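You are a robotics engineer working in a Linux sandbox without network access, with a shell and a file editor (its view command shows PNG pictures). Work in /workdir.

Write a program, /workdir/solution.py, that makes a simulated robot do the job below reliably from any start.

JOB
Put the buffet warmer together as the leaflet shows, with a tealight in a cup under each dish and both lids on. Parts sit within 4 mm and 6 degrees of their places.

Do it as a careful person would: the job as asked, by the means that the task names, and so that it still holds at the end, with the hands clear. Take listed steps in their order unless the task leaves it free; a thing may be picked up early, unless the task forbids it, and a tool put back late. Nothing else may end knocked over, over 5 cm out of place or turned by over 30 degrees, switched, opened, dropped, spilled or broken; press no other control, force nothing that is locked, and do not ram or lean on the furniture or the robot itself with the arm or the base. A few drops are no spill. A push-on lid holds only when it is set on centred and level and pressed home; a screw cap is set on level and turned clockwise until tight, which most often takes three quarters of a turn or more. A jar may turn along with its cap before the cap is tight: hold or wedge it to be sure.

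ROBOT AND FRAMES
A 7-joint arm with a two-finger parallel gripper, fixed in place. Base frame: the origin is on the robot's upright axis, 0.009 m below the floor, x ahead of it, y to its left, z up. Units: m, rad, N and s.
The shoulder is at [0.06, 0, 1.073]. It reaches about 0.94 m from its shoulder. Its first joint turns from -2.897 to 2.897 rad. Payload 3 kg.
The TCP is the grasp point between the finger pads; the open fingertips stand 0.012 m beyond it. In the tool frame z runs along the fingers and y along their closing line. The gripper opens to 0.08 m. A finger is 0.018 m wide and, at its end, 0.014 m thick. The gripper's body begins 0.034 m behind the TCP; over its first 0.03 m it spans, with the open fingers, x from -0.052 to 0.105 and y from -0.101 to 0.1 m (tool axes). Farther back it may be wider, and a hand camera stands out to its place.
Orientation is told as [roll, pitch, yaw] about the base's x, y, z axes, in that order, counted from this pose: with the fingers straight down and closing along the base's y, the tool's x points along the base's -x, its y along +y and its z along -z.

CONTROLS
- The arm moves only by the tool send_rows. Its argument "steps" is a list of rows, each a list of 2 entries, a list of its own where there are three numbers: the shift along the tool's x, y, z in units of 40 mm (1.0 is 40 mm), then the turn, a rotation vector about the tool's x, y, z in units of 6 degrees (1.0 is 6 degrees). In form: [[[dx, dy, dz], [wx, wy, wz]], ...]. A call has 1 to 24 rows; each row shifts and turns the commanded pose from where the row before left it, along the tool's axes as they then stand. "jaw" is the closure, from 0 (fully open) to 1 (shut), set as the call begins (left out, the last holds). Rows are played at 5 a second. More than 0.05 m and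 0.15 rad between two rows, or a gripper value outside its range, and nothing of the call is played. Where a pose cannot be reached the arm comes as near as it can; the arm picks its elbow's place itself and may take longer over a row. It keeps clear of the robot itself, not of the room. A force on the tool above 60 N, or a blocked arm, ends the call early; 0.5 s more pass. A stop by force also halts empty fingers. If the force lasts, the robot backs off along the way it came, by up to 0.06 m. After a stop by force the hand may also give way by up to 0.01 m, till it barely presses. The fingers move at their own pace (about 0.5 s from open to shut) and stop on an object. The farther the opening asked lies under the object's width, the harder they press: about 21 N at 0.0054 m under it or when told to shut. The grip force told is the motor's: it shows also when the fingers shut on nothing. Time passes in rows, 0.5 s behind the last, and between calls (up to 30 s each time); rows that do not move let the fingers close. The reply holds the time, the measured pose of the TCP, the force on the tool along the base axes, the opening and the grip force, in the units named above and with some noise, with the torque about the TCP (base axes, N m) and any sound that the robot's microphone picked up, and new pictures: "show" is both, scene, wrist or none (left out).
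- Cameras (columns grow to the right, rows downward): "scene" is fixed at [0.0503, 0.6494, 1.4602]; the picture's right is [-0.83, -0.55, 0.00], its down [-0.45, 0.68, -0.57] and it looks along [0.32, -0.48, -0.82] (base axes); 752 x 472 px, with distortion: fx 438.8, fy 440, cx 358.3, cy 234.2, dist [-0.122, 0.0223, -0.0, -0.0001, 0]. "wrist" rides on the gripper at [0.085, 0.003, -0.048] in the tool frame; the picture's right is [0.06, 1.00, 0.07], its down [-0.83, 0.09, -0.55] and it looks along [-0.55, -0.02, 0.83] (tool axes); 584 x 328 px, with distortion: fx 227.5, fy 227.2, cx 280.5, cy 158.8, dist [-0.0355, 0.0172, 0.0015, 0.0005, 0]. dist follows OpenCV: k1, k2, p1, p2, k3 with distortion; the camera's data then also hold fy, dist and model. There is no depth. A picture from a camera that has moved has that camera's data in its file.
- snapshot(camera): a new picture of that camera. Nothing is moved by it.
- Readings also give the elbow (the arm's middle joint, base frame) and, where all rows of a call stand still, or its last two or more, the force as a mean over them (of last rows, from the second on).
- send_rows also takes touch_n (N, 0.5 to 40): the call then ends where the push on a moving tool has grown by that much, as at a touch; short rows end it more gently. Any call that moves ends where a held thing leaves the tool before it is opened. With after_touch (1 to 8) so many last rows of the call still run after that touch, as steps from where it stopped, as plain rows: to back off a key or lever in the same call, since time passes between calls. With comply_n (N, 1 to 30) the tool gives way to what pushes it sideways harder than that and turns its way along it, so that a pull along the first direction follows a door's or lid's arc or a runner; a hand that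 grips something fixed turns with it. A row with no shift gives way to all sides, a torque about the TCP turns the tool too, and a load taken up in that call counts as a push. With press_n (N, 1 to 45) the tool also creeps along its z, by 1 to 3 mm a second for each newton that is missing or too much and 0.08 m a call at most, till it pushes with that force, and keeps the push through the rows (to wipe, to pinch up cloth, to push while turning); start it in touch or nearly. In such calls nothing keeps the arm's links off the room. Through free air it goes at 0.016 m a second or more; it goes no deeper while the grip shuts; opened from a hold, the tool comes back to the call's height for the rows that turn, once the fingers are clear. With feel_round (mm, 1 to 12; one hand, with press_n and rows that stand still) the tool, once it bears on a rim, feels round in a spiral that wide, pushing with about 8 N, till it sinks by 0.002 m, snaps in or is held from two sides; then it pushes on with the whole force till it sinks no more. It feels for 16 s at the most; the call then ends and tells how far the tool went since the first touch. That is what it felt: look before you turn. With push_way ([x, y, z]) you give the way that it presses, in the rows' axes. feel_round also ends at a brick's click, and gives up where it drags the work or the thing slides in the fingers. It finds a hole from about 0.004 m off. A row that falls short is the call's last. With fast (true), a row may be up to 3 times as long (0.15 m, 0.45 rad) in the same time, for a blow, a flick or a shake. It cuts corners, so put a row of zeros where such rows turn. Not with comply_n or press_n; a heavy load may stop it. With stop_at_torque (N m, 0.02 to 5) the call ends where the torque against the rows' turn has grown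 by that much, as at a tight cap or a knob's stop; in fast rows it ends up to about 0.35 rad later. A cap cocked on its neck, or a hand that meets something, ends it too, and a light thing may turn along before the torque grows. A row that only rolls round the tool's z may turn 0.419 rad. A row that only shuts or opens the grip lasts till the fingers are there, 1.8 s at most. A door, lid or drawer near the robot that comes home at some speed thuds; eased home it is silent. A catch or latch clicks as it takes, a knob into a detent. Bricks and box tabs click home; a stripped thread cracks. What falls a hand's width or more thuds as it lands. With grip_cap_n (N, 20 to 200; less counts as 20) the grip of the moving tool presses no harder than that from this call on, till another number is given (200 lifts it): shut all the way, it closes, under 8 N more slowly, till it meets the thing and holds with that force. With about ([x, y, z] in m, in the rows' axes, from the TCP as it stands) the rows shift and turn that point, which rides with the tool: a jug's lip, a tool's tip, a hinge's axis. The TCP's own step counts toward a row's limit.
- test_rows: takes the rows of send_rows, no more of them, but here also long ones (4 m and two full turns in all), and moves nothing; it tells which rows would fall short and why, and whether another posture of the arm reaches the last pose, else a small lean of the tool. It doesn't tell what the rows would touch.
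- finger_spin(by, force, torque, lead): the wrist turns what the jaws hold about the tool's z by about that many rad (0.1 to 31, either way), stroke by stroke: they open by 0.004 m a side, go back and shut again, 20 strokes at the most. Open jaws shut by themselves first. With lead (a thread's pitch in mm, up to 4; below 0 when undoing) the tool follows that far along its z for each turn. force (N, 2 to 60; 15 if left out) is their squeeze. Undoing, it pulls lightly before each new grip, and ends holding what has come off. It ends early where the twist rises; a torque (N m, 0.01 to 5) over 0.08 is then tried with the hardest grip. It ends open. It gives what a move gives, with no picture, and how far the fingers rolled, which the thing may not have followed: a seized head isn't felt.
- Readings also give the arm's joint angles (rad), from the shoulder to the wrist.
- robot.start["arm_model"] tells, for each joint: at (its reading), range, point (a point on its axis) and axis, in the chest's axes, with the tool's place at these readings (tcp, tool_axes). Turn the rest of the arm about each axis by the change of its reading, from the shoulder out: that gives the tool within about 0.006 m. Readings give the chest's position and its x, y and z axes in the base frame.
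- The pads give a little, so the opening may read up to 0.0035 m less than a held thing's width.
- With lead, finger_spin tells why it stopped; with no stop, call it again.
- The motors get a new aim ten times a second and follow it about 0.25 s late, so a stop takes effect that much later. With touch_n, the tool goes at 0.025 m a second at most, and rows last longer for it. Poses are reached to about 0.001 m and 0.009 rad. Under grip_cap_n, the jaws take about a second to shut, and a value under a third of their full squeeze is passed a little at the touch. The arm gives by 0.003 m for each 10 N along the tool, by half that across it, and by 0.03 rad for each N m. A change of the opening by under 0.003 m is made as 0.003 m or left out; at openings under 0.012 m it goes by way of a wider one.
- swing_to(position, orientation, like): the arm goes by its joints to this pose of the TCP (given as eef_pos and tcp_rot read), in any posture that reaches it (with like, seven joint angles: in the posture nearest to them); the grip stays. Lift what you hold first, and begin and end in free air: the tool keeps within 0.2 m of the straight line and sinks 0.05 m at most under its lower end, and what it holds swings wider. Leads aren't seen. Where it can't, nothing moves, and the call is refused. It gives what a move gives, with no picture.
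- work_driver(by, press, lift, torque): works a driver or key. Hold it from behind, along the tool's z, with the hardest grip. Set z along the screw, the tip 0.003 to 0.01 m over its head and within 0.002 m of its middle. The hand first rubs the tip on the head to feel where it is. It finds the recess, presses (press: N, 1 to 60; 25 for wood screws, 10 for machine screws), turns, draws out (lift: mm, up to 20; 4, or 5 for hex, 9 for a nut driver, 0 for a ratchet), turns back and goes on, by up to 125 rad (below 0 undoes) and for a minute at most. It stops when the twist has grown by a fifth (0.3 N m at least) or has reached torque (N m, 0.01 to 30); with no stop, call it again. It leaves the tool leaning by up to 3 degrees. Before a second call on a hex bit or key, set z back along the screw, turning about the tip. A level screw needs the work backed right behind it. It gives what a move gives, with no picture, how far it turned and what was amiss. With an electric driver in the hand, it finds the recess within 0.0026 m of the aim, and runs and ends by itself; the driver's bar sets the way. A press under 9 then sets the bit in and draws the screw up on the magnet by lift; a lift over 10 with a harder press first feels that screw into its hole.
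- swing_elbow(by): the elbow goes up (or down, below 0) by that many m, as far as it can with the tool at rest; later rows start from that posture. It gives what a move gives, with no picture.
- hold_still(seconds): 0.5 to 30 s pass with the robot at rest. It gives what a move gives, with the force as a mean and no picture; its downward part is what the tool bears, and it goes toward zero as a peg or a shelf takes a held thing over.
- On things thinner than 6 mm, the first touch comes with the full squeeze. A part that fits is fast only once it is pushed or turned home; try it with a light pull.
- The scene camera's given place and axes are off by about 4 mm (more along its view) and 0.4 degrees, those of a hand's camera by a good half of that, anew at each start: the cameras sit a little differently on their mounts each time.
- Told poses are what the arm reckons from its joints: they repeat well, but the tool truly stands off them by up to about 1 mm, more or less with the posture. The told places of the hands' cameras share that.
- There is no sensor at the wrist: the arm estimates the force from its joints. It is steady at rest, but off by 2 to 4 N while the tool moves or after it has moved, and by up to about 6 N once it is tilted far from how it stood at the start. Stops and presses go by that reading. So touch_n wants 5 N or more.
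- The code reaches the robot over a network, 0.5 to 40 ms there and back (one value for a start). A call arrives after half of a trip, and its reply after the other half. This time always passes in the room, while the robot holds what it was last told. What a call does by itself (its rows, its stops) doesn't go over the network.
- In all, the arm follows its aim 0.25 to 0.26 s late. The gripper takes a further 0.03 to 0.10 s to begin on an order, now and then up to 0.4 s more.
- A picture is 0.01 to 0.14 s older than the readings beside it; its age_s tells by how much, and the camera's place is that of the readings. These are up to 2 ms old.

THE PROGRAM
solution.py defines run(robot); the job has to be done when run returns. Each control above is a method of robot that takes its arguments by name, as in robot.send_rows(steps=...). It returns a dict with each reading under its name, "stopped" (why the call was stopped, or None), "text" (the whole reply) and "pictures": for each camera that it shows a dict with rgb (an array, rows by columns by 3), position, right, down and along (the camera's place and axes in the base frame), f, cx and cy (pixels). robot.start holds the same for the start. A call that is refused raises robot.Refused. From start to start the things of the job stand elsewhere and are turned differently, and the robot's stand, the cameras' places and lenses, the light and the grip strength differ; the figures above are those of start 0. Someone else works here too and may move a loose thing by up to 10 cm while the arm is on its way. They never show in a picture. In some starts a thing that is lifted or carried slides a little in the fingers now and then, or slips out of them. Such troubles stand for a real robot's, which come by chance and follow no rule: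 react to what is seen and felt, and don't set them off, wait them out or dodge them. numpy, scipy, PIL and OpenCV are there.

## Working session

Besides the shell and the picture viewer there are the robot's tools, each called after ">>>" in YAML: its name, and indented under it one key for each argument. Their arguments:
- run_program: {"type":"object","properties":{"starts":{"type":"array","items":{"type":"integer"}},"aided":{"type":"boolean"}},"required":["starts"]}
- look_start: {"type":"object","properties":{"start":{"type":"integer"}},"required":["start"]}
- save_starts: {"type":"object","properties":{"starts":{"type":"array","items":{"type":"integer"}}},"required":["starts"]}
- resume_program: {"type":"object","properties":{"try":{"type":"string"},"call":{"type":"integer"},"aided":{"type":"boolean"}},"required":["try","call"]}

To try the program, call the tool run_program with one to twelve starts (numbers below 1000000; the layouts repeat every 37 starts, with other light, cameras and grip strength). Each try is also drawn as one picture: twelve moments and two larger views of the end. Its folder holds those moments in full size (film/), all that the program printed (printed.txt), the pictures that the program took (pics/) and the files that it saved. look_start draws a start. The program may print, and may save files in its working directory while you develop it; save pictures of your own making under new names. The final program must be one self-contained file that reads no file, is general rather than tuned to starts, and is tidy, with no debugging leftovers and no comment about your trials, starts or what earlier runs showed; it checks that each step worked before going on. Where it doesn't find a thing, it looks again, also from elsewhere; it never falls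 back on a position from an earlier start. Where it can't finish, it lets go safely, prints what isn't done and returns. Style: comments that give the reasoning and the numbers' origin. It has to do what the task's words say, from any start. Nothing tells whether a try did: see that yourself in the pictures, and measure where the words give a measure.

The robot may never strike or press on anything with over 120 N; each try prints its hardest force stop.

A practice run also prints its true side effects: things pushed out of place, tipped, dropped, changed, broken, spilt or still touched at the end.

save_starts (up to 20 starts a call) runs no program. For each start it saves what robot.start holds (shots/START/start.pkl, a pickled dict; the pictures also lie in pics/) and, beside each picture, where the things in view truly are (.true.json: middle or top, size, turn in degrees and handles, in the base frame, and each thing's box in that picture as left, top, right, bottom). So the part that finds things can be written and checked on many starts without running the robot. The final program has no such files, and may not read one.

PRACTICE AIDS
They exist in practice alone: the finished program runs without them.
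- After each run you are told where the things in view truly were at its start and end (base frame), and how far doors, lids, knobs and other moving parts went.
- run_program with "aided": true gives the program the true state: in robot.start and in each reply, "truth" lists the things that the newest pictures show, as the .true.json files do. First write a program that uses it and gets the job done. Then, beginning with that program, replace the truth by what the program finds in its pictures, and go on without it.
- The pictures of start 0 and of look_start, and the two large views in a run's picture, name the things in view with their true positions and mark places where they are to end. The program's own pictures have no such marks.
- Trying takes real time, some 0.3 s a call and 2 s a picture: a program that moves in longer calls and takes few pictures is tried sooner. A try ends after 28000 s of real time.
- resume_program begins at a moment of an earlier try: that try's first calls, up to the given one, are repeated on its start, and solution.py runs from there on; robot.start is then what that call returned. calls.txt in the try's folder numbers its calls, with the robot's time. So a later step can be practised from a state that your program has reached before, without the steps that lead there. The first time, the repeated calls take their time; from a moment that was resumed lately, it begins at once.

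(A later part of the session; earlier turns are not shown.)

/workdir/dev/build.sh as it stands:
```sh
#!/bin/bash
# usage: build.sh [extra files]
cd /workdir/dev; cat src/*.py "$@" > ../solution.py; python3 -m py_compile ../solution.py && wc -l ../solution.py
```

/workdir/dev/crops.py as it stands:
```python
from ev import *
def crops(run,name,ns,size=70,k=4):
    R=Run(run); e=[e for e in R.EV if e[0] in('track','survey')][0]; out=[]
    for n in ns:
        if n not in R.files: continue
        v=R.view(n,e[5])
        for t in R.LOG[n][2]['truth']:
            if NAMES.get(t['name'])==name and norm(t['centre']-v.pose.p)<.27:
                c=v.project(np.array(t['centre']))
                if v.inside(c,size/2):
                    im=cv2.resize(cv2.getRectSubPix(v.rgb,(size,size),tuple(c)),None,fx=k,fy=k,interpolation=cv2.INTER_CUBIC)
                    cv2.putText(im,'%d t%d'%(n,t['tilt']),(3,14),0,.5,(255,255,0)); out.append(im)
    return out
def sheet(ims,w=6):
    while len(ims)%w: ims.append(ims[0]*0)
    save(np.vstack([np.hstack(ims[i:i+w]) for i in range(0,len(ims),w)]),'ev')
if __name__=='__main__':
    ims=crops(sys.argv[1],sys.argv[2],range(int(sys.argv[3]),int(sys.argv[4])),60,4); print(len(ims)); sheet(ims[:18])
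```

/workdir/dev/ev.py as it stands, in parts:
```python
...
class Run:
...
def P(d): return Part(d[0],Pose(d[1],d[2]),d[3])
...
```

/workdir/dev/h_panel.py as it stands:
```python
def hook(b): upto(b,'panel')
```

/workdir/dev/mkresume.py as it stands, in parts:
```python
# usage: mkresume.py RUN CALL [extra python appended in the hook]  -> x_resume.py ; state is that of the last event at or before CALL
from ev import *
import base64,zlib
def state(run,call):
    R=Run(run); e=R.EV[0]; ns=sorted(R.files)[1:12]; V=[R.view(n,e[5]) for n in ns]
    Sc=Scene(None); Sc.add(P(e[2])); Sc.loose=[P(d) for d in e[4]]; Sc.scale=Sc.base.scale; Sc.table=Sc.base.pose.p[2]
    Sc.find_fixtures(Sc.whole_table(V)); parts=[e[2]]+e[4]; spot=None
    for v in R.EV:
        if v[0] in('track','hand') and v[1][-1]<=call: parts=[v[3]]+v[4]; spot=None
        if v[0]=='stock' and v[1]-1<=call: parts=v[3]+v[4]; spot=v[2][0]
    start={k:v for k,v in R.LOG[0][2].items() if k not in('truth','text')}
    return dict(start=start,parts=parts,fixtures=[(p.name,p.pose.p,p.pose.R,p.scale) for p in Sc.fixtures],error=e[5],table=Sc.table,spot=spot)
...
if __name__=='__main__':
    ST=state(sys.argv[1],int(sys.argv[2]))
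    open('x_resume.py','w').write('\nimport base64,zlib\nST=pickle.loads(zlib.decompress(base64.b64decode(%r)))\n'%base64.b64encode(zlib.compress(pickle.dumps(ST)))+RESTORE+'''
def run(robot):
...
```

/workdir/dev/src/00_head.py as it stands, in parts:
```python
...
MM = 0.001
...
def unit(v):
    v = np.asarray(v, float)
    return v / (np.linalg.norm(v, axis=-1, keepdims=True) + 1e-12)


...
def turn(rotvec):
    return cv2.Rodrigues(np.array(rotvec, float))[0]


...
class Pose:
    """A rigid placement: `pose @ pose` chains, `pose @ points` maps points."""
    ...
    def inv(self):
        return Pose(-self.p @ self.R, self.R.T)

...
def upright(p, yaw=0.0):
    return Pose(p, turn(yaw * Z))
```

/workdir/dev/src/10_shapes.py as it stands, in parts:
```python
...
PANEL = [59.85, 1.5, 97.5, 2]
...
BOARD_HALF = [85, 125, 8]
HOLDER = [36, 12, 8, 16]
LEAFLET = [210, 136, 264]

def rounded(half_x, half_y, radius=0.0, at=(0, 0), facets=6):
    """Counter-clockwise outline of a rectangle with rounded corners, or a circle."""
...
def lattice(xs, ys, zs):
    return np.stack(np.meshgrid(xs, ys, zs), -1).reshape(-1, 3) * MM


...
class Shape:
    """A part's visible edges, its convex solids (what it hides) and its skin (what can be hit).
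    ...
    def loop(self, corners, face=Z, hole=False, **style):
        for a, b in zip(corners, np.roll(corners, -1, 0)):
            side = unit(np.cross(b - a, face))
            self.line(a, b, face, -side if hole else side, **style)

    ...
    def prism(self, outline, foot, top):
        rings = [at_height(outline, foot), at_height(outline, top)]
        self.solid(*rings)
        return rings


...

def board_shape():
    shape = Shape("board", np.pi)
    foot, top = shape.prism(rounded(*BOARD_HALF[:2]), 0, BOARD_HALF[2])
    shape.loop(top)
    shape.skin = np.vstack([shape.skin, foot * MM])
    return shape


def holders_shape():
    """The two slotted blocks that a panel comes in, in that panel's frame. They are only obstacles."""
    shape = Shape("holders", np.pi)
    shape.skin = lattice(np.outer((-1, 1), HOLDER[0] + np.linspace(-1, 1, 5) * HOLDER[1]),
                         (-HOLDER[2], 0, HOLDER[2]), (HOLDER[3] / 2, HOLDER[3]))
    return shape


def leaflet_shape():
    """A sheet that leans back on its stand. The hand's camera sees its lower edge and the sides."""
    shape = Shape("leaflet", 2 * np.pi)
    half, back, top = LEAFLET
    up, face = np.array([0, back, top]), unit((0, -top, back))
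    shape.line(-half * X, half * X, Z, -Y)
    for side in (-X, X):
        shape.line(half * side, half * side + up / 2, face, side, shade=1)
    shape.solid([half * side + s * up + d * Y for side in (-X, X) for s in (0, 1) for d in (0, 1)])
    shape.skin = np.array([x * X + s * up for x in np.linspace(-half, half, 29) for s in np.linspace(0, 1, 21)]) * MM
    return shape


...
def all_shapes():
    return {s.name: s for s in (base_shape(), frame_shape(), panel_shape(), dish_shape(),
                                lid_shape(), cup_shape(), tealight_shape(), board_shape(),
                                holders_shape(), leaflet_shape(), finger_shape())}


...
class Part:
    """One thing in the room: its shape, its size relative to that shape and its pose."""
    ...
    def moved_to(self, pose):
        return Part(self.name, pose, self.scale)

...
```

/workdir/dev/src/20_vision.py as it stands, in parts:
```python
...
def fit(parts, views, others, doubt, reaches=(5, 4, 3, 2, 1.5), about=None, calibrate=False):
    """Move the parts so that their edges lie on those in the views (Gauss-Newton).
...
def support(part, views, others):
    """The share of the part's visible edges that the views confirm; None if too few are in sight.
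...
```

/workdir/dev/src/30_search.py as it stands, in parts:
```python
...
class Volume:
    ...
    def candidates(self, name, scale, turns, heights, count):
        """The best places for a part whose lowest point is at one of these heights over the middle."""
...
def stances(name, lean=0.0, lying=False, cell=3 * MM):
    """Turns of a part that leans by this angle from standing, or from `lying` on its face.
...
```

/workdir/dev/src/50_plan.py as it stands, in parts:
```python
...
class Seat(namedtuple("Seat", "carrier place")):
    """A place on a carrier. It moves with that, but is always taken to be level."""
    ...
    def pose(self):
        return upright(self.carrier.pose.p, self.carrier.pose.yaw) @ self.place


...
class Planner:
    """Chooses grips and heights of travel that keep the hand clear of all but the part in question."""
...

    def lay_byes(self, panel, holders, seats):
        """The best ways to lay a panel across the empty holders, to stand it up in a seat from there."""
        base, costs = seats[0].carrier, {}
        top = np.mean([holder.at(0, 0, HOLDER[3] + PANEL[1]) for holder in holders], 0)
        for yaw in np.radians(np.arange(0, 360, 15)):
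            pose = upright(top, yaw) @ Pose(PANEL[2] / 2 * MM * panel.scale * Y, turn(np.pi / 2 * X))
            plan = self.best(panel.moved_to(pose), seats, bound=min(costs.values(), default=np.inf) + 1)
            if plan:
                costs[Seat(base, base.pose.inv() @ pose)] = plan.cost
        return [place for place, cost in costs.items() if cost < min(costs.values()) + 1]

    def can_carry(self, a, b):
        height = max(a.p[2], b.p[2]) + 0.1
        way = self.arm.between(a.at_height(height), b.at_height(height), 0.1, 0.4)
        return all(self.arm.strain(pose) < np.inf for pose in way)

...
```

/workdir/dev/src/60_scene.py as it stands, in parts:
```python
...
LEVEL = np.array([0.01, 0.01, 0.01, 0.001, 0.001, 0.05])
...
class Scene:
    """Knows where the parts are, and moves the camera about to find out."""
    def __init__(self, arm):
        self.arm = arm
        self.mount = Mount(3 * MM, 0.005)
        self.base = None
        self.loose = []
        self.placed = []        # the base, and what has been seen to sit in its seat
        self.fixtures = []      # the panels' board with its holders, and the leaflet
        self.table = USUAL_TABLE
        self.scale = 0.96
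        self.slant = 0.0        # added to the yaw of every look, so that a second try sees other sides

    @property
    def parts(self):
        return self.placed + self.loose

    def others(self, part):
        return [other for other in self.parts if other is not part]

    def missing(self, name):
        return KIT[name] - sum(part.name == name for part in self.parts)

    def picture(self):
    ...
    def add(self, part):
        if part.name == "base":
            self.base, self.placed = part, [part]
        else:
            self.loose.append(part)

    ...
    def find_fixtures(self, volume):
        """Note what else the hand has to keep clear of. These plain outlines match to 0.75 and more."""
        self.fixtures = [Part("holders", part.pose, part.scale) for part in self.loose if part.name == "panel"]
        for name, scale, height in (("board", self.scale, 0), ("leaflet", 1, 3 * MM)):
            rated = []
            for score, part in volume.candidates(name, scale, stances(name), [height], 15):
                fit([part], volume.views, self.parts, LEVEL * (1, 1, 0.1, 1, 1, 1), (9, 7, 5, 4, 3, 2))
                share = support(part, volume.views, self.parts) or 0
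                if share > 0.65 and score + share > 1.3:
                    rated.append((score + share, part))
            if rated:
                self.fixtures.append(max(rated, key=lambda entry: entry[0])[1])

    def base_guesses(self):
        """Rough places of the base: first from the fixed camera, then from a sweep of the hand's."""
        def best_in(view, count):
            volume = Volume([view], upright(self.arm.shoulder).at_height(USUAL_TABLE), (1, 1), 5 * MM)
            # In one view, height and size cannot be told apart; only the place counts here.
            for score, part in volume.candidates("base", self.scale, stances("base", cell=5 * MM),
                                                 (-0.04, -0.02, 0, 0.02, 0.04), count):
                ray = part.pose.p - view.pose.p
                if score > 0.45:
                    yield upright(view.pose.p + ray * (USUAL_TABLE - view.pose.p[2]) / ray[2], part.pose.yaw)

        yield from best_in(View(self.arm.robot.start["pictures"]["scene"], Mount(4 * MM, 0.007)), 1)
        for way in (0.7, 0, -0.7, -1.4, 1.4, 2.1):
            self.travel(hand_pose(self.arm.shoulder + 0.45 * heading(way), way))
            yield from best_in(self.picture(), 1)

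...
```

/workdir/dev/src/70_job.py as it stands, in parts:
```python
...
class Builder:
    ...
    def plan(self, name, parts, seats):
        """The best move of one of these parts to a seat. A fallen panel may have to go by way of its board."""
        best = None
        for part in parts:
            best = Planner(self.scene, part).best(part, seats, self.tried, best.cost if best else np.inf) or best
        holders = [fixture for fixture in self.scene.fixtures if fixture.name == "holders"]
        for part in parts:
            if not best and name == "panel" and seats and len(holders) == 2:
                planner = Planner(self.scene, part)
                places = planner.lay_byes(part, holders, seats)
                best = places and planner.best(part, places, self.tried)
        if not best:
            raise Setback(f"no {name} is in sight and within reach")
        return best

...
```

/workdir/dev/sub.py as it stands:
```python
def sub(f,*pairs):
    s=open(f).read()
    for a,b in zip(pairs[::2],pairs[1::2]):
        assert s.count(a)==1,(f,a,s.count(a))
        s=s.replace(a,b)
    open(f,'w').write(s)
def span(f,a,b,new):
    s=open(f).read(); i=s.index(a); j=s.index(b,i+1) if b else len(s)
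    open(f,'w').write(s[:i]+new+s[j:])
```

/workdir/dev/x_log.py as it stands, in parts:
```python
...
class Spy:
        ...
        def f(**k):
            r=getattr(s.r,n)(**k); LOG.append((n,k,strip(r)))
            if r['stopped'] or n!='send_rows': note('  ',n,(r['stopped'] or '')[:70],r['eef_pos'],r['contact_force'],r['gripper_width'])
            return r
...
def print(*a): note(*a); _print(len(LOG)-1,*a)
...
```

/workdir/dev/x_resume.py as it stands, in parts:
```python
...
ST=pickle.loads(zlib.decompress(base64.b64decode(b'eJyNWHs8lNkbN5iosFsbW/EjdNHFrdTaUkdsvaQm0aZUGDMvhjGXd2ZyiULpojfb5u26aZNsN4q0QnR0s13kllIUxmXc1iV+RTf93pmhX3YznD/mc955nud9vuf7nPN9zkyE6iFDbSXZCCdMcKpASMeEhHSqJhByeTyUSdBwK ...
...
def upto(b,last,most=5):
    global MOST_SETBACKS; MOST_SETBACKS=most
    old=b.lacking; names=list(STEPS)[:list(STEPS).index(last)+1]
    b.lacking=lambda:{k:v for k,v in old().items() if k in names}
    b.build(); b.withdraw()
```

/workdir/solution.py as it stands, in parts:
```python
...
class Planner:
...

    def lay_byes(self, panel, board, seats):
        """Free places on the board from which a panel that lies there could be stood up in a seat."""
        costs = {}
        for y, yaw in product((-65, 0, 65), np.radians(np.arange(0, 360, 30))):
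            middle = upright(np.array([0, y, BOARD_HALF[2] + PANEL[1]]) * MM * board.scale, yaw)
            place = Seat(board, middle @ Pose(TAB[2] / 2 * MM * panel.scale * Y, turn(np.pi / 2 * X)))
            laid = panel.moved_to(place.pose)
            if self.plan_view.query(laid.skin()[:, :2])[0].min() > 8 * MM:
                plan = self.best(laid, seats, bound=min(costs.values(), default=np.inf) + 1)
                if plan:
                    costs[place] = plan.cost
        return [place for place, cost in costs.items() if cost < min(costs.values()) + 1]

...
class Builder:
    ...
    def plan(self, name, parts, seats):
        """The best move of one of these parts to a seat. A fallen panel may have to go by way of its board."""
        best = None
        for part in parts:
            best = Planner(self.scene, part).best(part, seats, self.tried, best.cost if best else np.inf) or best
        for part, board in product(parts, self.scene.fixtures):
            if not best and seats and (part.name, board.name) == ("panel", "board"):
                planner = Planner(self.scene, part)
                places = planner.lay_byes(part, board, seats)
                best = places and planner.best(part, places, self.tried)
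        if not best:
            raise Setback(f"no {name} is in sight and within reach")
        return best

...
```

View /workdir/view/ev.png

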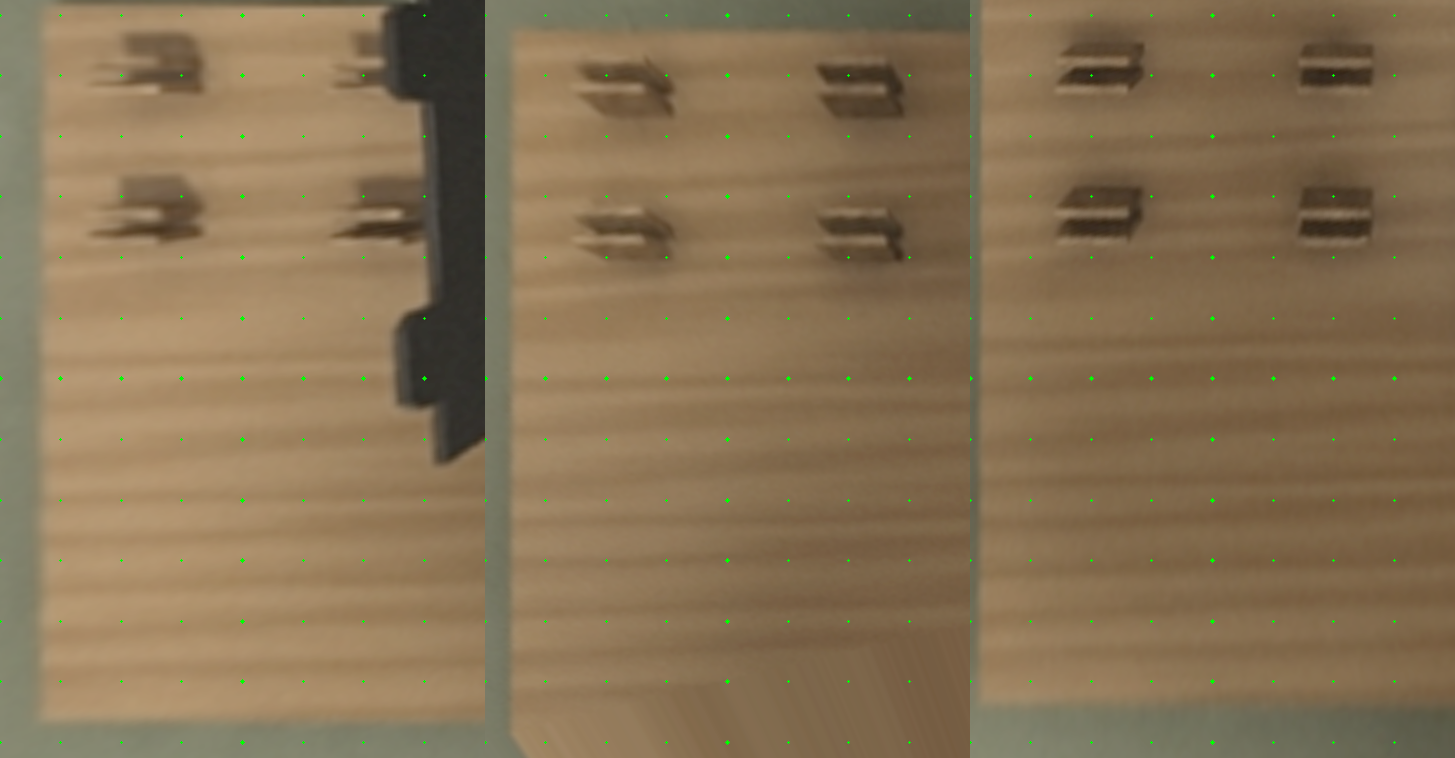

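```bash
cd /workdir/dev; python3 - <<'E'
from sub import *
span('src/10_shapes.py','def board_shape','def leaflet_shape','''def board_shape():
    """The panels come on this board, at the end with its four slotted holders."""
    shape = Shape("board", np.pi)
    foot, top = shape.prism(rounded(*BOARD_HALF[:2]), 0, BOARD_HALF[2])
    shape.loop(top)
    holders = lattice(np.outer((-1, 1), np.arange(28, 53, 6)), np.add.outer((50, 100), (-6, 6)), (16, 24))
    shape.skin = np.vstack([shape.skin, foot * MM, holders])
    return shape


''')
sub('src/10_shapes.py','HOLDER = [36, 12, 8, 16]\n','HOLDERS_TOP = (0, 75, 24)\n','holders_shape(), leaflet_shape()','leaflet_shape()')
span('src/50_plan.py','    def lay_byes(','    def can_carry','''    def lay_byes(self, panel, board, seats):
        """The best ways to lay a panel across the empty holders, to stand it up in a seat from there."""
        costs = {}
        for yaw in np.radians(np.arange(0, 360, 15)):
            lying = Pose(np.array([0, PANEL[2] / 2, PANEL[1]]) * MM * panel.scale, turn(np.pi / 2 * X))
            place = Seat(board, upright(np.array(HOLDERS_TOP) * MM * board.scale, yaw) @ lying)
            plan = self.best(panel.moved_to(place.pose), seats, bound=min(costs.values(), default=np.inf) + 1)
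            if plan:
                costs[place] = plan.cost
        return [place for place, cost in costs.items() if cost < min(costs.values()) + 1]

''')
span('src/70_job.py','        holders = [fixture','        if not best:','''        for part, board in product(parts, self.scene.fixtures):
            if not best and seats and (part.name, board.name) == ("panel", "board"):
                planner = Planner(self.scene, part)
                places = planner.lay_byes(part, board, seats)
                best = places and planner.best(part, places, self.tried)
''')
span('src/60_scene.py','        self.fixtures = [Part("holders"','    def base_guesses','''        self.fixtures = []
        for name, scale, height in (("board", self.scale, 0), ("leaflet", 1, 3 * MM)):
            # Both have their high end away from the robot.
            turns = [R for R in stances(name) + [turn(np.pi * Z) @ R for R in stances(name)]
                     if R[:, 1] @ unit(self.base.pose.p - self.arm.shoulder) > 0]
            rated = []
            for score, part in volume.candidates(name, scale, turns, [height], 15):
                fit([part], volume.views, self.parts, LEVEL * (1, 1, 0.1, 1, 1, 1), (9, 7, 5, 4, 3, 2))
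                share = support(part, volume.views, self.parts) or 0
                if share > 0.65 and score + share > 1.3:
                    rated.append((score + share, part))
            if rated:
                self.fixtures.append(max(rated, key=lambda entry: entry[0])[1])

''')
sub('src/60_scene.py','''            turns = [R for R in stances(name) + [turn(np.pi * Z) @ R for R in stances(name)]
                     if R[:, 1] @ unit(self.base.pose.p - self.arm.shoulder) > 0]''','''            turns = [R for R in stances(name) if R[:, 1] @ (self.base.pose.p - self.arm.shoulder) > 0]''')
sub('src/10_shapes.py','Shape("board", np.pi)','Shape("board", 2 * np.pi)')
sub('mkresume.py',"Sc=Scene(None);","Sc=Scene(types.SimpleNamespace(shoulder=np.array([.06,0,1.07])));","import base64,zlib\ndef state","import base64,zlib,types\ndef state")
E
cat t10.py; cat t9.py; python3 - <<'E'
import os; os.chdir('/workdir/dev')
from mkresume import *
for r in sorted(glob.glob('../runs/014*')):
    r=os.path.basename(r); ST=state(r,30); R=Run(r); B=[P(f) for f in ST['fixtures'] if f[0]=='board'][0]
    t=[t for l in R.LOG for t in l[2].get('truth') or [] if t['name']=='slotted board'][0]
    print(r,(B.pose.inv()@t['centre']*1000).round(1),round(np.degrees(B.pose.yaw)-t['yaw']),[(B.pose.inv()@d[1]*1000).round() for d in ST['parts'] if d[0]=='panel'],len(ST['fixtures']))
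E
```

```text
from ev import *
import time
for run in sys.argv[1:]:
    R=Run(run); e=R.EV[0]; ns=sorted(R.files)[1:12]; V=[R.view(n,e[5]) for n in ns]; base=P(e[2]); O=[P(d) for d in e[4]]+[base]
    T={t['name']:t for n in ns for t in R.LOG[n][2]['truth']}
    out=[]; vol=Volume(V,upright(base.pose.p,base.pose.yaw),(0.7,0.35))
    for name,tn,sc,h in (('board','slotted board',base.scale,0),('leaflet','buffet warmer leaflet',1,.003)):
        t0=time.time(); t=T[tn]; tp=upright(t['centre'],np.radians(t['yaw'])); res=[]
        for k,(score,p) in enumerate(vol.candidates(name,sc,stances(name),(h,),15)):
            fit([p],V,O,LEVEL*[1,1,.1,1,1,1],(9,7,5,4,3,2)); sh=support(p,V,O) or 0
            res.append((score+sh,'#%d %d/%d %s %.0f'%(k,score*100,sh*100,(tp.inv()@p.pose.p*1000).round()[:2].astype(int),np.degrees(wrap(p.pose.yaw-tp.yaw,SHAPES[name].period)))))
        out+=[r[1] for r in sorted(res)[::-1][:2]]+['%.0fs |'%(time.time()-t0)]
    print(run[9:],*out)
# search quality on recorded surveys: per kind, the finds and the strongest false one once all true ones are hidden from the list
from ev import *
import time
for run in sys.argv[1:]:
    R=Run(run)
    e=[e for e in R.EV if e[0] in('track','survey')][0]
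    ns=sorted(R.files)[1:10 if run<'014' else 12]
    T=list({tuple(t['centre']):t for n in ns for t in R.LOG[n][2]['truth']}.values())
    O=[P(d) for d in e[4]]+[P(e[2])]
    V=[R.view(n,e[5]) for n in ns]
    base=[p for p in O if p.name=='base'][0]
    vol=Volume(V,upright(base.pose.p,base.pose.yaw),(0.7,0.35))
    out=[]; Sc=Scene(None); Sc.add(base); Sc.table=base.pose.p[2]; Sc.scale=base.scale
    t0=time.time()
    for name in list(KIT)[1:]:
        Sc.search(name,vol,LEANS[name],(0,.003,.006,.009))
    for name in list(KIT)[1:]:
        dist=lambda p:min(norm(t['centre']-p.middle()) for t in T if NAMES.get(t['name'])==name)
        out.append(name[0]+' '+' '.join('%d/%.1f'%(support(p,V,Sc.parts)*100,dist(p)*1000) for p in Sc.loose if p.name==name)+(' MISS' if Sc.missing(name) else ''))
    print(run[9:],' | '.join(out),'%.0fs'%(time.time()-t0),flush=True)
014_start1 [-1.2 -1.4 10.8] 0 [array([23., 80.,  8.]), array([-0., 48.,  9.])] 2
014_start11 [ 0.   0.4 12.1] 0 [array([ -3., 113.,   9.]), array([-0., 49.,  9.])] 2
014_start12 [-0.4  0.1 12.3] 0 [array([-23.,  85.,   9.]), array([ 0., 50.,  9.])] 2
014_start13 [-0.3  0.7 12.3] 0 [array([ 1., 47.,  8.]), array([  6., 106.,   7.])] 2
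014_start18 [ 0.8 -1.1 12.6] 0 [array([10., 90.,  9.]), array([ 2., 23.,  8.])] 2
014_start19 [-0.   0.3 11.6] 0 [array([10., 81.,  8.]), array([ 4., 58.,  8.])] 2
014_start3 [-0.5 -0.7 12.6] 0 [array([  0., 100.,   9.]), array([13., 54., 10.])] 2
014_start4 [ 0.9 -0.3 12.7] 0 [array([-0., 98.,  9.]), array([ 0., 49.,  9.])] 2
014_start6 [-0.1  0.2 13.5] 0 [array([12., 94.,  9.]), array([-0., 29., 10.])] 2
014_start7 [-0.6 -0.4 11.7] 0 [array([-16., 103.,   9.]), array([ 0., 40.,  9.])] 2
014_start8 [-0.3  0.3 11.7] 0 [array([ -8., 109.,   8.]), array([ 3., 58.,  9.])] 2
014_start9 [-0.2 -0.1 12.6] 0 [array([-0., 97.,  9.]), array([ 7., 57.,  9.])] 2
```

```bash
cd /workdir/dev; python3 mkresume.py 014_start11 206; ./build.sh x_log.py x_resume.py h_panel.py
```

```text
1817 ../solution.py
```

>>> resume_program:
  try: "014_start11"
  call: 206
  aided: true

```text
start 11: the program ran to its end; ended at 604 s after 131 calls; force stops 0; side effects: none; picture: runs/016_start11/film.png
truly, at the start (base frame, m): warmer base middle [0.455, 0.475, 0.755], turned -44.0 degrees; top frame middle [0.326, 0.357, 0.756], turned 146.0 degrees; side panel middle [0.616, 0.298, 0.803], turned 138.0 degrees; burner cup middle [0.481, 0.235, 0.757], turned -78.0 degrees; tealight middle [0.588, 0.268, 0.761], turned -121.0 degrees; small steel dish middle [0.109, 0.715, 0.775], turned -135.0 degrees; small steel lid middle [0.12, 0.514, 0.766], turned -49.0 degrees; side panel middle [0.656, 0.347, 0.803], turned -36.0 degrees; burner cup middle [0.721, 0.229, 0.749], turned -170.0 degrees; tealight middle [0.61, 0.135, 0.753], turned -21.0 degrees; small steel dish middle [-0.011, 0.633, 0.775], turned 103.0 degrees; small steel lid middle [0.244, 0.642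, 0.766], turned 142.0 degrees; slotted board middle [0.583, 0.262, 0.753], turned -42.0 degrees
truly, at the end (base frame, m): warmer base middle [0.454, 0.476, 0.755], turned -44.0 degrees; top frame middle [0.326, 0.357, 0.756], turned 146.0 degrees; small steel dish middle [0.109, 0.715, 0.775], turned -135.0 degrees; small steel lid middle [0.12, 0.514, 0.766], turned -49.0 degrees; side panel middle [0.368, 0.56, 0.804], turned -134.0 degrees; burner cup middle [0.414, 0.515, 0.758], turned 149.0 degrees; tealight middle [0.414, 0.515, 0.766], turned 19.0 degrees; small steel dish middle [-0.011, 0.633, 0.775], turned 103.0 degrees; small steel lid middle [0.244, 0.642, 0.766], turned 142.0 degrees; buffet warmer leaflet middle [0.58, 0.743, 0.874], turned -24.0 degrees; serving board middle [0.14, 0.622, 0.746], turned -40.0 degrees
131 c 1,-0,z16 0,0,z16|t 2,0,z24 0,0,z24|p 1,-1,z63 0,1,z63|f -9,-175,z14|d -358,-68,z33 -387,-210,z33|l -210,-205,z24 -210,-26,z24
```

```bash
cd /workdir/dev; sed -n '/^ 68/,$p' ../runs/016_start11/notes.txt | cut -c1-220
```

```text
(no output)
```

View /workdir/runs/016_start11/film.png

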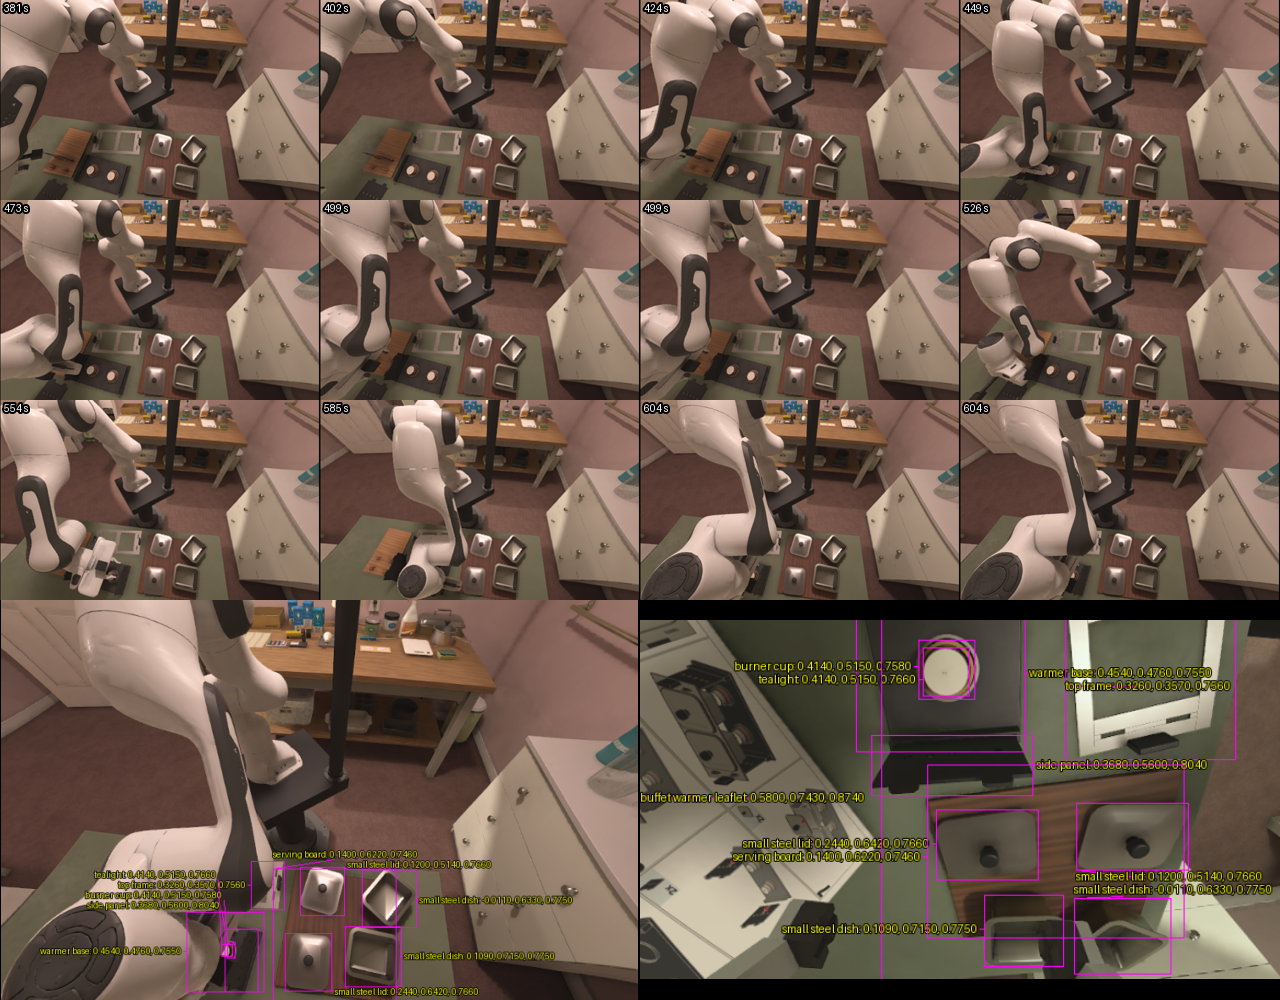

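```bash
cd /workdir/dev; tail -22 ../runs/016_start11/notes.txt | cut -c1-220
```

```text
 42   seat panel [0.2, -1.8, 0.5] tilt 2.3 yaw 0.1
 47 track panel 2 0.88 [0.3, -0.2, -0.9] err [0.0, -0.3, -0.1] tilt 2.6/2
 47 PICK panel cost 0.08 [0.0, 0.0, 79.9] lean [0. 0. 0.] q [ 0.7   0.56  0.    1.95 -0.08  0.63 -0.04] None
 51 track panel 1 0.90 [0.4, 0.3, 0.0] err [0.5, -0.0, -0.1] tilt 2.6/2
 56   held 0.0029 31.4 [ 1.138  0.616 -0.454  1.941  0.351  0.663 -0.318]
 66 track panel 2 0.92 [0.1, 0.1, 0.2] err [-0.2, 0.5, 0.1] tilt 0.4/0
 71 track panel 2 0.86 [0.0, -0.0, 0.0] err [-0.7, 0.1, 0.3] tilt 90.2/90
 71 PICK panel cost 4.85 [33.5, 13.1, 102.8] lean [  0. -60.   0.] q [ 0.62  1.07  0.    1.21  0.14  0.34 -3.34] ('base', 0)
 75 track panel 1 0.84 [0.4, -0.4, 0.0] err [-0.3, -0.3, 0.3] tilt 90.2/90
 82    send_rows stopped in row 4: the force on the tool changed by as much as was aske [0.6827, 0.3692, 0.7568] [-0.3, -0.2, 4.0] 0.0356
 83   held 0.0205 31.4 [ 0.354  0.929  0.168  1.765 -0.152 -0.052 -3.267]
 85   in hand panel 0.86 [-0.6, 0.2, 0.2] [ 0.3 -0.1 -0.1] foot [-0.7, -0.2, 0.1] 0.0205 err [-0.3, -1.1, -0.2] tilt 90.0/90 before err [0.2, -0.8, 0.1] tilt 90.1/90
 90   in hand panel 0.95 [0.4, -0.1, 0.2] [ 0.2 -0.6 -0. ] foot [-0.4, -0.3, 1.1] 0.0205 err [-0.1, 0.4, 1.1] tilt 0.8/1 before err [0.1, -0.1, 1.3] tilt 0.3/1
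 96   down True [0.4, -0.4, 0.4] [-1.4 -1.4  6.9]
105 track panel 2 0.85 [-0.1, -0.0, 0.4] err [-0.2, -0.3, 0.7] tilt 1.8/2
105   seat panel [0.5, -1.4, 0.4] tilt 1.8 yaw 0.0
110 track panel 2 0.85 [0.0, -0.0, -0.4] err [-0.1, -0.1, 0.3] tilt 1.8/2
110 PICK panel cost 0.07 [0.0, 0.0, 79.9] lean [0. 0. 0.] q [ 1.08  0.61  0.    1.86 -0.05  0.69  0.32] None
114 track panel 1 0.92 [0.3, -0.0, 0.0] err [0.2, -0.1, 0.3] tilt 1.8/2
117   held 0.0029 31.4 [ 1.234  0.616 -0.168  1.852  0.105  0.695  0.22 ]
128 track panel 2 0.93 [-0.0, -0.3, -0.2] err [0.2, -0.1, 0.4] tilt 0.1/0
131 c 1,-0,z16 0,0,z16|t 2,0,z24 0,0,z24|p 1,-1,z63 0,1,z63|f -9,-175,z14|d -358,-68,z33 -387,-210,z33|l -210,-205,z24 -210,-26,z24
```

```bash
cd /workdir/dev; head -3 ../runs/016_start11/calls.txt; tail -1 ../runs/016_start11/calls.txt; python3 - <<'E'
from sub import *
sub('mkresume.py','''    ST=state(sys.argv[1],int(sys.argv[2]))
''','''    ST=state(sys.argv[1],int(sys.argv[2]),*sys.argv[3:])
''','def state(run,call):\n    R=Run(run);','def state(run,call,first=None):\n    R=Run(first or run);','    for v in R.EV:','    for v in Run(run).EV:')
E
python3 mkresume.py 016_start11 66 014_start11; cat > h_layby.py <<'E'
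def hook(b):
    old=b.plan; n=[0]
    def plan(name,parts,seats):
        n[0]+=1
        if n[0]>2: return old(name,parts,seats)
        pl=Planner(b.scene,parts[0]); return pl.best(parts[0],pl.lay_byes(parts[0],b.scene.fixtures[0],seats))
    b.plan=plan; upto(b,'panel')
E
./build.sh x_log.py x_resume.py h_layby.py
```

```text
1 6.3 s send_rows
2 8.6 s send_rows
3 9.6 s send_rows
337 604.3 s send_rows
1823 ../solution.py
```

>>> resume_program:
  try: "016_start11"
  call: 272
  aided: true

```text
start 11: the program ran to its end; ended at 773 s after 145 calls; force stops 0; side effects: none; picture: runs/017_start11/film.png
truly, at the start (base frame, m): warmer base middle [0.455, 0.475, 0.755], turned -44.0 degrees; top frame middle [0.326, 0.357, 0.756], turned 146.0 degrees; side panel middle [0.616, 0.298, 0.803], turned 138.0 degrees; burner cup middle [0.481, 0.235, 0.757], turned -78.0 degrees; tealight middle [0.588, 0.268, 0.761], turned -121.0 degrees; small steel dish middle [0.109, 0.715, 0.775], turned -135.0 degrees; small steel lid middle [0.12, 0.514, 0.766], turned -49.0 degrees; side panel middle [0.656, 0.347, 0.803], turned -36.0 degrees; burner cup middle [0.721, 0.229, 0.749], turned -170.0 degrees; tealight middle [0.61, 0.135, 0.753], turned -21.0 degrees; small steel dish middle [-0.011, 0.633, 0.775], turned 103.0 degrees; small steel lid middle [0.244, 0.642, 0.766], turned 142.0 degrees; slotted board middle [0.583, 0.262, 0.753], turned -42.0 degrees
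truly, at the end (base frame, m): warmer base middle [0.454, 0.476, 0.755], turned -45.0 degrees; top frame middle [0.326, 0.357, 0.756], turned 146.0 degrees; burner cup middle [0.494, 0.437, 0.758], turned -62.0 degrees; tealight middle [0.495, 0.436, 0.766], turned -81.0 degrees; small steel dish middle [0.109, 0.715, 0.775], turned -135.0 degrees; small steel lid middle [0.12, 0.514, 0.766], turned -49.0 degrees; side panel middle [0.368, 0.56, 0.804], turned 45.0 degrees; burner cup middle [0.414, 0.515, 0.758], turned 148.0 degrees; tealight middle [0.414, 0.515, 0.766], turned 19.0 degrees; small steel dish middle [-0.011, 0.633, 0.775], turned 103.0 degrees; small steel lid middle [0.244, 0.642, 0.766], turned 142.0 degrees; buffet warmer leaflet middle [0.58, 0.743, 0.874], turned -24.0 degrees; serving board middle [0.14, 0.622, 0.746], turned -40.0 degrees
43 Setback: the panel does not yet sit right.
70 Setback: the part slipped out of the fingers.
145 c -0,1,z16 0,-1,z16|t 1,1,z24 0,-1,z24|p -0,1,z63 0,-1,z63|f -6,-175,z14|d -357,-75,z33 -384,-218,z33|l -207,-209,z24 -210,-31,z24
```

```bash
cd /workdir/dev; cat ../runs/017_start11/notes.txt | cut -c1-220
```

```text
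  0   seat cup [-0.4, -0.4, 0.3] tilt 0.6 yaw 64.1
  0   seat cup [-0.4, -0.1, 0.3] tilt 0.8 yaw -1.4
  0   seat tealight [0.2, -0.4, 0.4] tilt 0.5 yaw -87.1
  0   seat tealight [0.6, -1.3, 0.2] tilt 0.4 yaw 28.7
  0   seat panel [0.3, 0.4, -0.2] tilt 0.4 yaw -0.2
  2 STOCK
 11 stock: missing [] [] 1s
 16 track panel 2 0.96 [0.0, -0.0, 0.0] err [-0.8, 0.3, 0.3] tilt 90.1/90
 16 PICK panel cost 3.13 [-33.5, 12.6, 103.1] lean [  0. 110.  -0.] q [ 0.63  1.26  0.    0.81 -0.02  1.42 -0.06] ('board', 0)
 20 track panel 1 0.83 [-0.4, 0.5, 0.4] err [-1.2, 0.8, 0.7] tilt 90.1/90
 23    send_rows stopped in row 4: the force on the tool changed by as much as was aske [0.6389, 0.4209, 0.7566] [1.2, 1.8, 1.5] 0.0356
 24   held 0.0209 30.5 [ 0.838  1.328 -0.468  0.761  0.429  1.482 -0.202]
 26   in hand panel 0.79 [0.5, 0.1, -0.1] [-0.2 -0.4  0. ] foot [0.6, -0.1, -0.7] 0.0209 err [-0.5, 0.7, 0.4] tilt 90.5/90 before err [-0.2, 0.9, -0.1] tilt 90.0/90
 30   in hand panel 0.9 [0.3, 0.2, -0.6] [-0.2  0.1  0. ] foot [0.3, 0.1, -0.2] 0.0209 err [-0.9, -0.6, 1.2] tilt 89.8/89 before err [-0.8, -0.5, 0.8] tilt 89.9/89
 30 track board 1 0.99 [0.1, 0.6, 0.0] 
 33    send_rows stopped in row 16: the force on the tool changed by as much as was ask [0.6021, 0.2611, 0.7796] [1.9, -1.8, 4.7] 0.0209
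 34   down True [-0.1, 0.1, 2.2] [ 1.7 -1.1  3. ]
 43 track panel 2 0.83 [0.0, 0.0, 0.0] err [0.1, 0.4, 0.1] tilt 90.0/90
 43 Setback: the panel does not yet sit right.
 45 STOCK
 53 stock: missing [] [] 1s
 59 track panel 2 0.85 [-0.0, -0.0, 0.0] err [0.3, 0.5, 0.2] tilt 90.0/90
 59 PICK panel cost 1.79 [-33.5, 13.1, 102.8] lean [ 0. 60. -0.] q [ 0.39  0.63  0.    2.01  1.04  0.58 -2.14] ('base', 0)
 63 track panel 1 0.65 [-0.1, -0.0, -0.4] err [0.2, 0.4, -0.2] tilt 90.0/90
 67   held 0.0205 31.4 [ 0.585  0.642 -0.202  1.998  1.18   0.654 -2.203]
 69   in hand panel 0.66 [0.2, 0.0, -0.6] [-0.1  1.   0. ] foot [1.4, 0.1, 0.9] 0.0205 err [-0.4, -0.9, -0.2] tilt 89.0/90 before err [-0.3, -0.2, 0.4] tilt 90.0/90
 70    send_rows stopped in row 4: the held thing left the tool; the commanded pose is  [0.6022, 0.2625, 0.8812] [-0.5, -1.8, 2.8] 0.0
 70 Setback: the part slipped out of the fingers.
 72 STOCK
 81 track panel 4 0.10 [0.0, 0.0, 0.0] err [-0.5, 0.6, 100.2] tilt 89.0/90
 81 stock: missing [] [('panel', 'err [-0.4, -0.5, -0.1] tilt 90.3/90')] 5s
 87 track panel 2 0.78 [0.0, -0.0, 0.0] err [-0.3, -0.1, 0.0] tilt 90.1/90
 87 PICK panel cost 2.79 [-33.5, 13.1, 102.8] lean [ 0. 60. -0.] q [ 0.4   0.63  0.    2.01  1.06  0.57 -2.15] ('base', 0)
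 91 track panel 1 0.64 [-0.5, -0.0, -0.2] err [-0.8, -0.2, -0.2] tilt 90.1/90
 94   held 0.0209 30.8 [ 0.492  0.632 -0.101  2.007  1.131  0.607 -2.187]
 96   in hand panel 0.68 [0.4, -0.0, -0.8] [-0.3  0.   0. ] foot [0.5, 0.3, -0.6] 0.0209 err [-1.3, -0.7, 0.1] tilt 90.0/90 before err [-1.2, 0.0, -0.2] tilt 90.0/90
100   in hand panel 0.79 [-0.7, 0.0, 0.2] [-0.1 -0.   0. ] foot [-0.7, 0.1, 0.3] 0.0209 err [-1.1, -0.8, 0.2] tilt 0.3/1 before err [-1.0, -0.8, 0.9] tilt 0.3/1
100 track base 1 0.92 [0.0, -0.7, 0.0] err [-0.2, -0.1, 0.3] tilt 0.1/0
102   down True [-0.0, -0.1, 0.5] [-0.6 -0.5  2.3]
111 track panel 2 0.88 [-0.0, 0.0, 0.0] err [-0.1, 0.2, 0.9] tilt 2.4/2
111   seat panel [-0.2, 1.7, 0.6] tilt 2.4 yaw 0.0
116 track panel 2 0.88 [0.2, 0.0, -0.2] err [0.3, 0.2, 0.7] tilt 2.1/2
116 PICK panel cost 0.09 [0.0, 0.0, 79.9] lean [0. 0. 0.] q [1.06 0.6  0.   1.87 0.06 0.66 0.22] None
120 track panel 1 0.80 [-0.1, 0.2, 0.0] err [0.2, 0.4, 0.7] tilt 2.1/2
128   held 0.0029 31.1 [ 1.248  0.609 -0.197  1.871  0.236  0.667  0.108]
142 track panel 2 0.89 [0.1, 0.1, 0.2] err [0.0, 0.3, 0.6] tilt 0.2/0
145 c -0,1,z16 0,-1,z16|t 1,1,z24 0,-1,z24|p -0,1,z63 0,-1,z63|f -6,-175,z14|d -357,-75,z33 -384,-218,z33|l -207,-209,z24 -210,-31,z24
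```

```bash
cd /workdir/dev; python3 - <<'E'
from crops import *
a=crops('012_start19','tealight',range(143,200),60,4); print(len(a))
b=crops('014_start3','tealight',range(100,200),60,4)+crops('014_start7','tealight',range(100,200),60,4); print(len(b))
c=crops('014_start3','cup',range(20,100),70,4)+crops('014_start8','cup',range(20,100),70,4)
sheet(a[::max(1,len(a)//12)][:12]+b[::len(b)//6][:6]+[cv2.resize(i,(240,240)) for i in c[::len(c)//6][:6]])
E
sed -n '/^143/,/^20[0-9]/p' ../runs/012_start19/notes.txt | cut -c1-200
```

```text
7
34
143    send_rows stopped in row 10: the held thing left the tool; the commanded pose is [0.6513, 0.3079, 0.8118] [-0.1, 0.1, -0.5] 0.0
143 Setback: the part slipped out of the fingers.
145 STOCK
153 track tealight 4 0.30 [0.0, 0.0, 0.0] err [1.4, 4.2, 47.5] tilt 0.6/163
172 stock: missing ['panel']
178 track tealight 2 0.85 [-0.2, 0.2, 0.1] err [0.2, -0.9, -0.4] tilt 16.1/163
178 PICK tealight cost 0.16 [0.0, 0.0, 21.3] lean [0. 0. 0.] q [0.42 0.82 0.   1.68 0.43 0.72 1.17]
182 track tealight 1 0.82 [0.3, -0.0, -0.0] err [0.5, -0.9, -0.4] tilt 16.1/163
190   held 0.034 25.1 [ 0.49   0.817 -0.072  1.676  0.506  0.74   1.129]
192   in hand tealight 0.95 [0.4, -0.0, -0.6] [ 0.2 -0.6  0. ] foot [0.2, -0.1, -0.6] 0.034 err [-0.4, -0.4, 1.0] tilt 15.5/163 before err [-0.3, -0.5, 0.3] tilt 16.1/163
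196   in hand tealight 0.95 [-0.1, 0.3, 0.6] [0.2 0.1 0. ] foot [-0.1, 0.2, 0.6] 0.034 err [-0.4, -0.1, 0.8] tilt 0.2/179 before err [-0.4, -0.4, 1.4] tilt 0.1/179
196 track cup 1 0.97 [-0.4, 0.2, -0.0] err [-0.2, -0.3, 0.8] tilt 0.1/0
203   down True [0.5, -0.1, -0.5] [-0.4  1.2  0.7]
```

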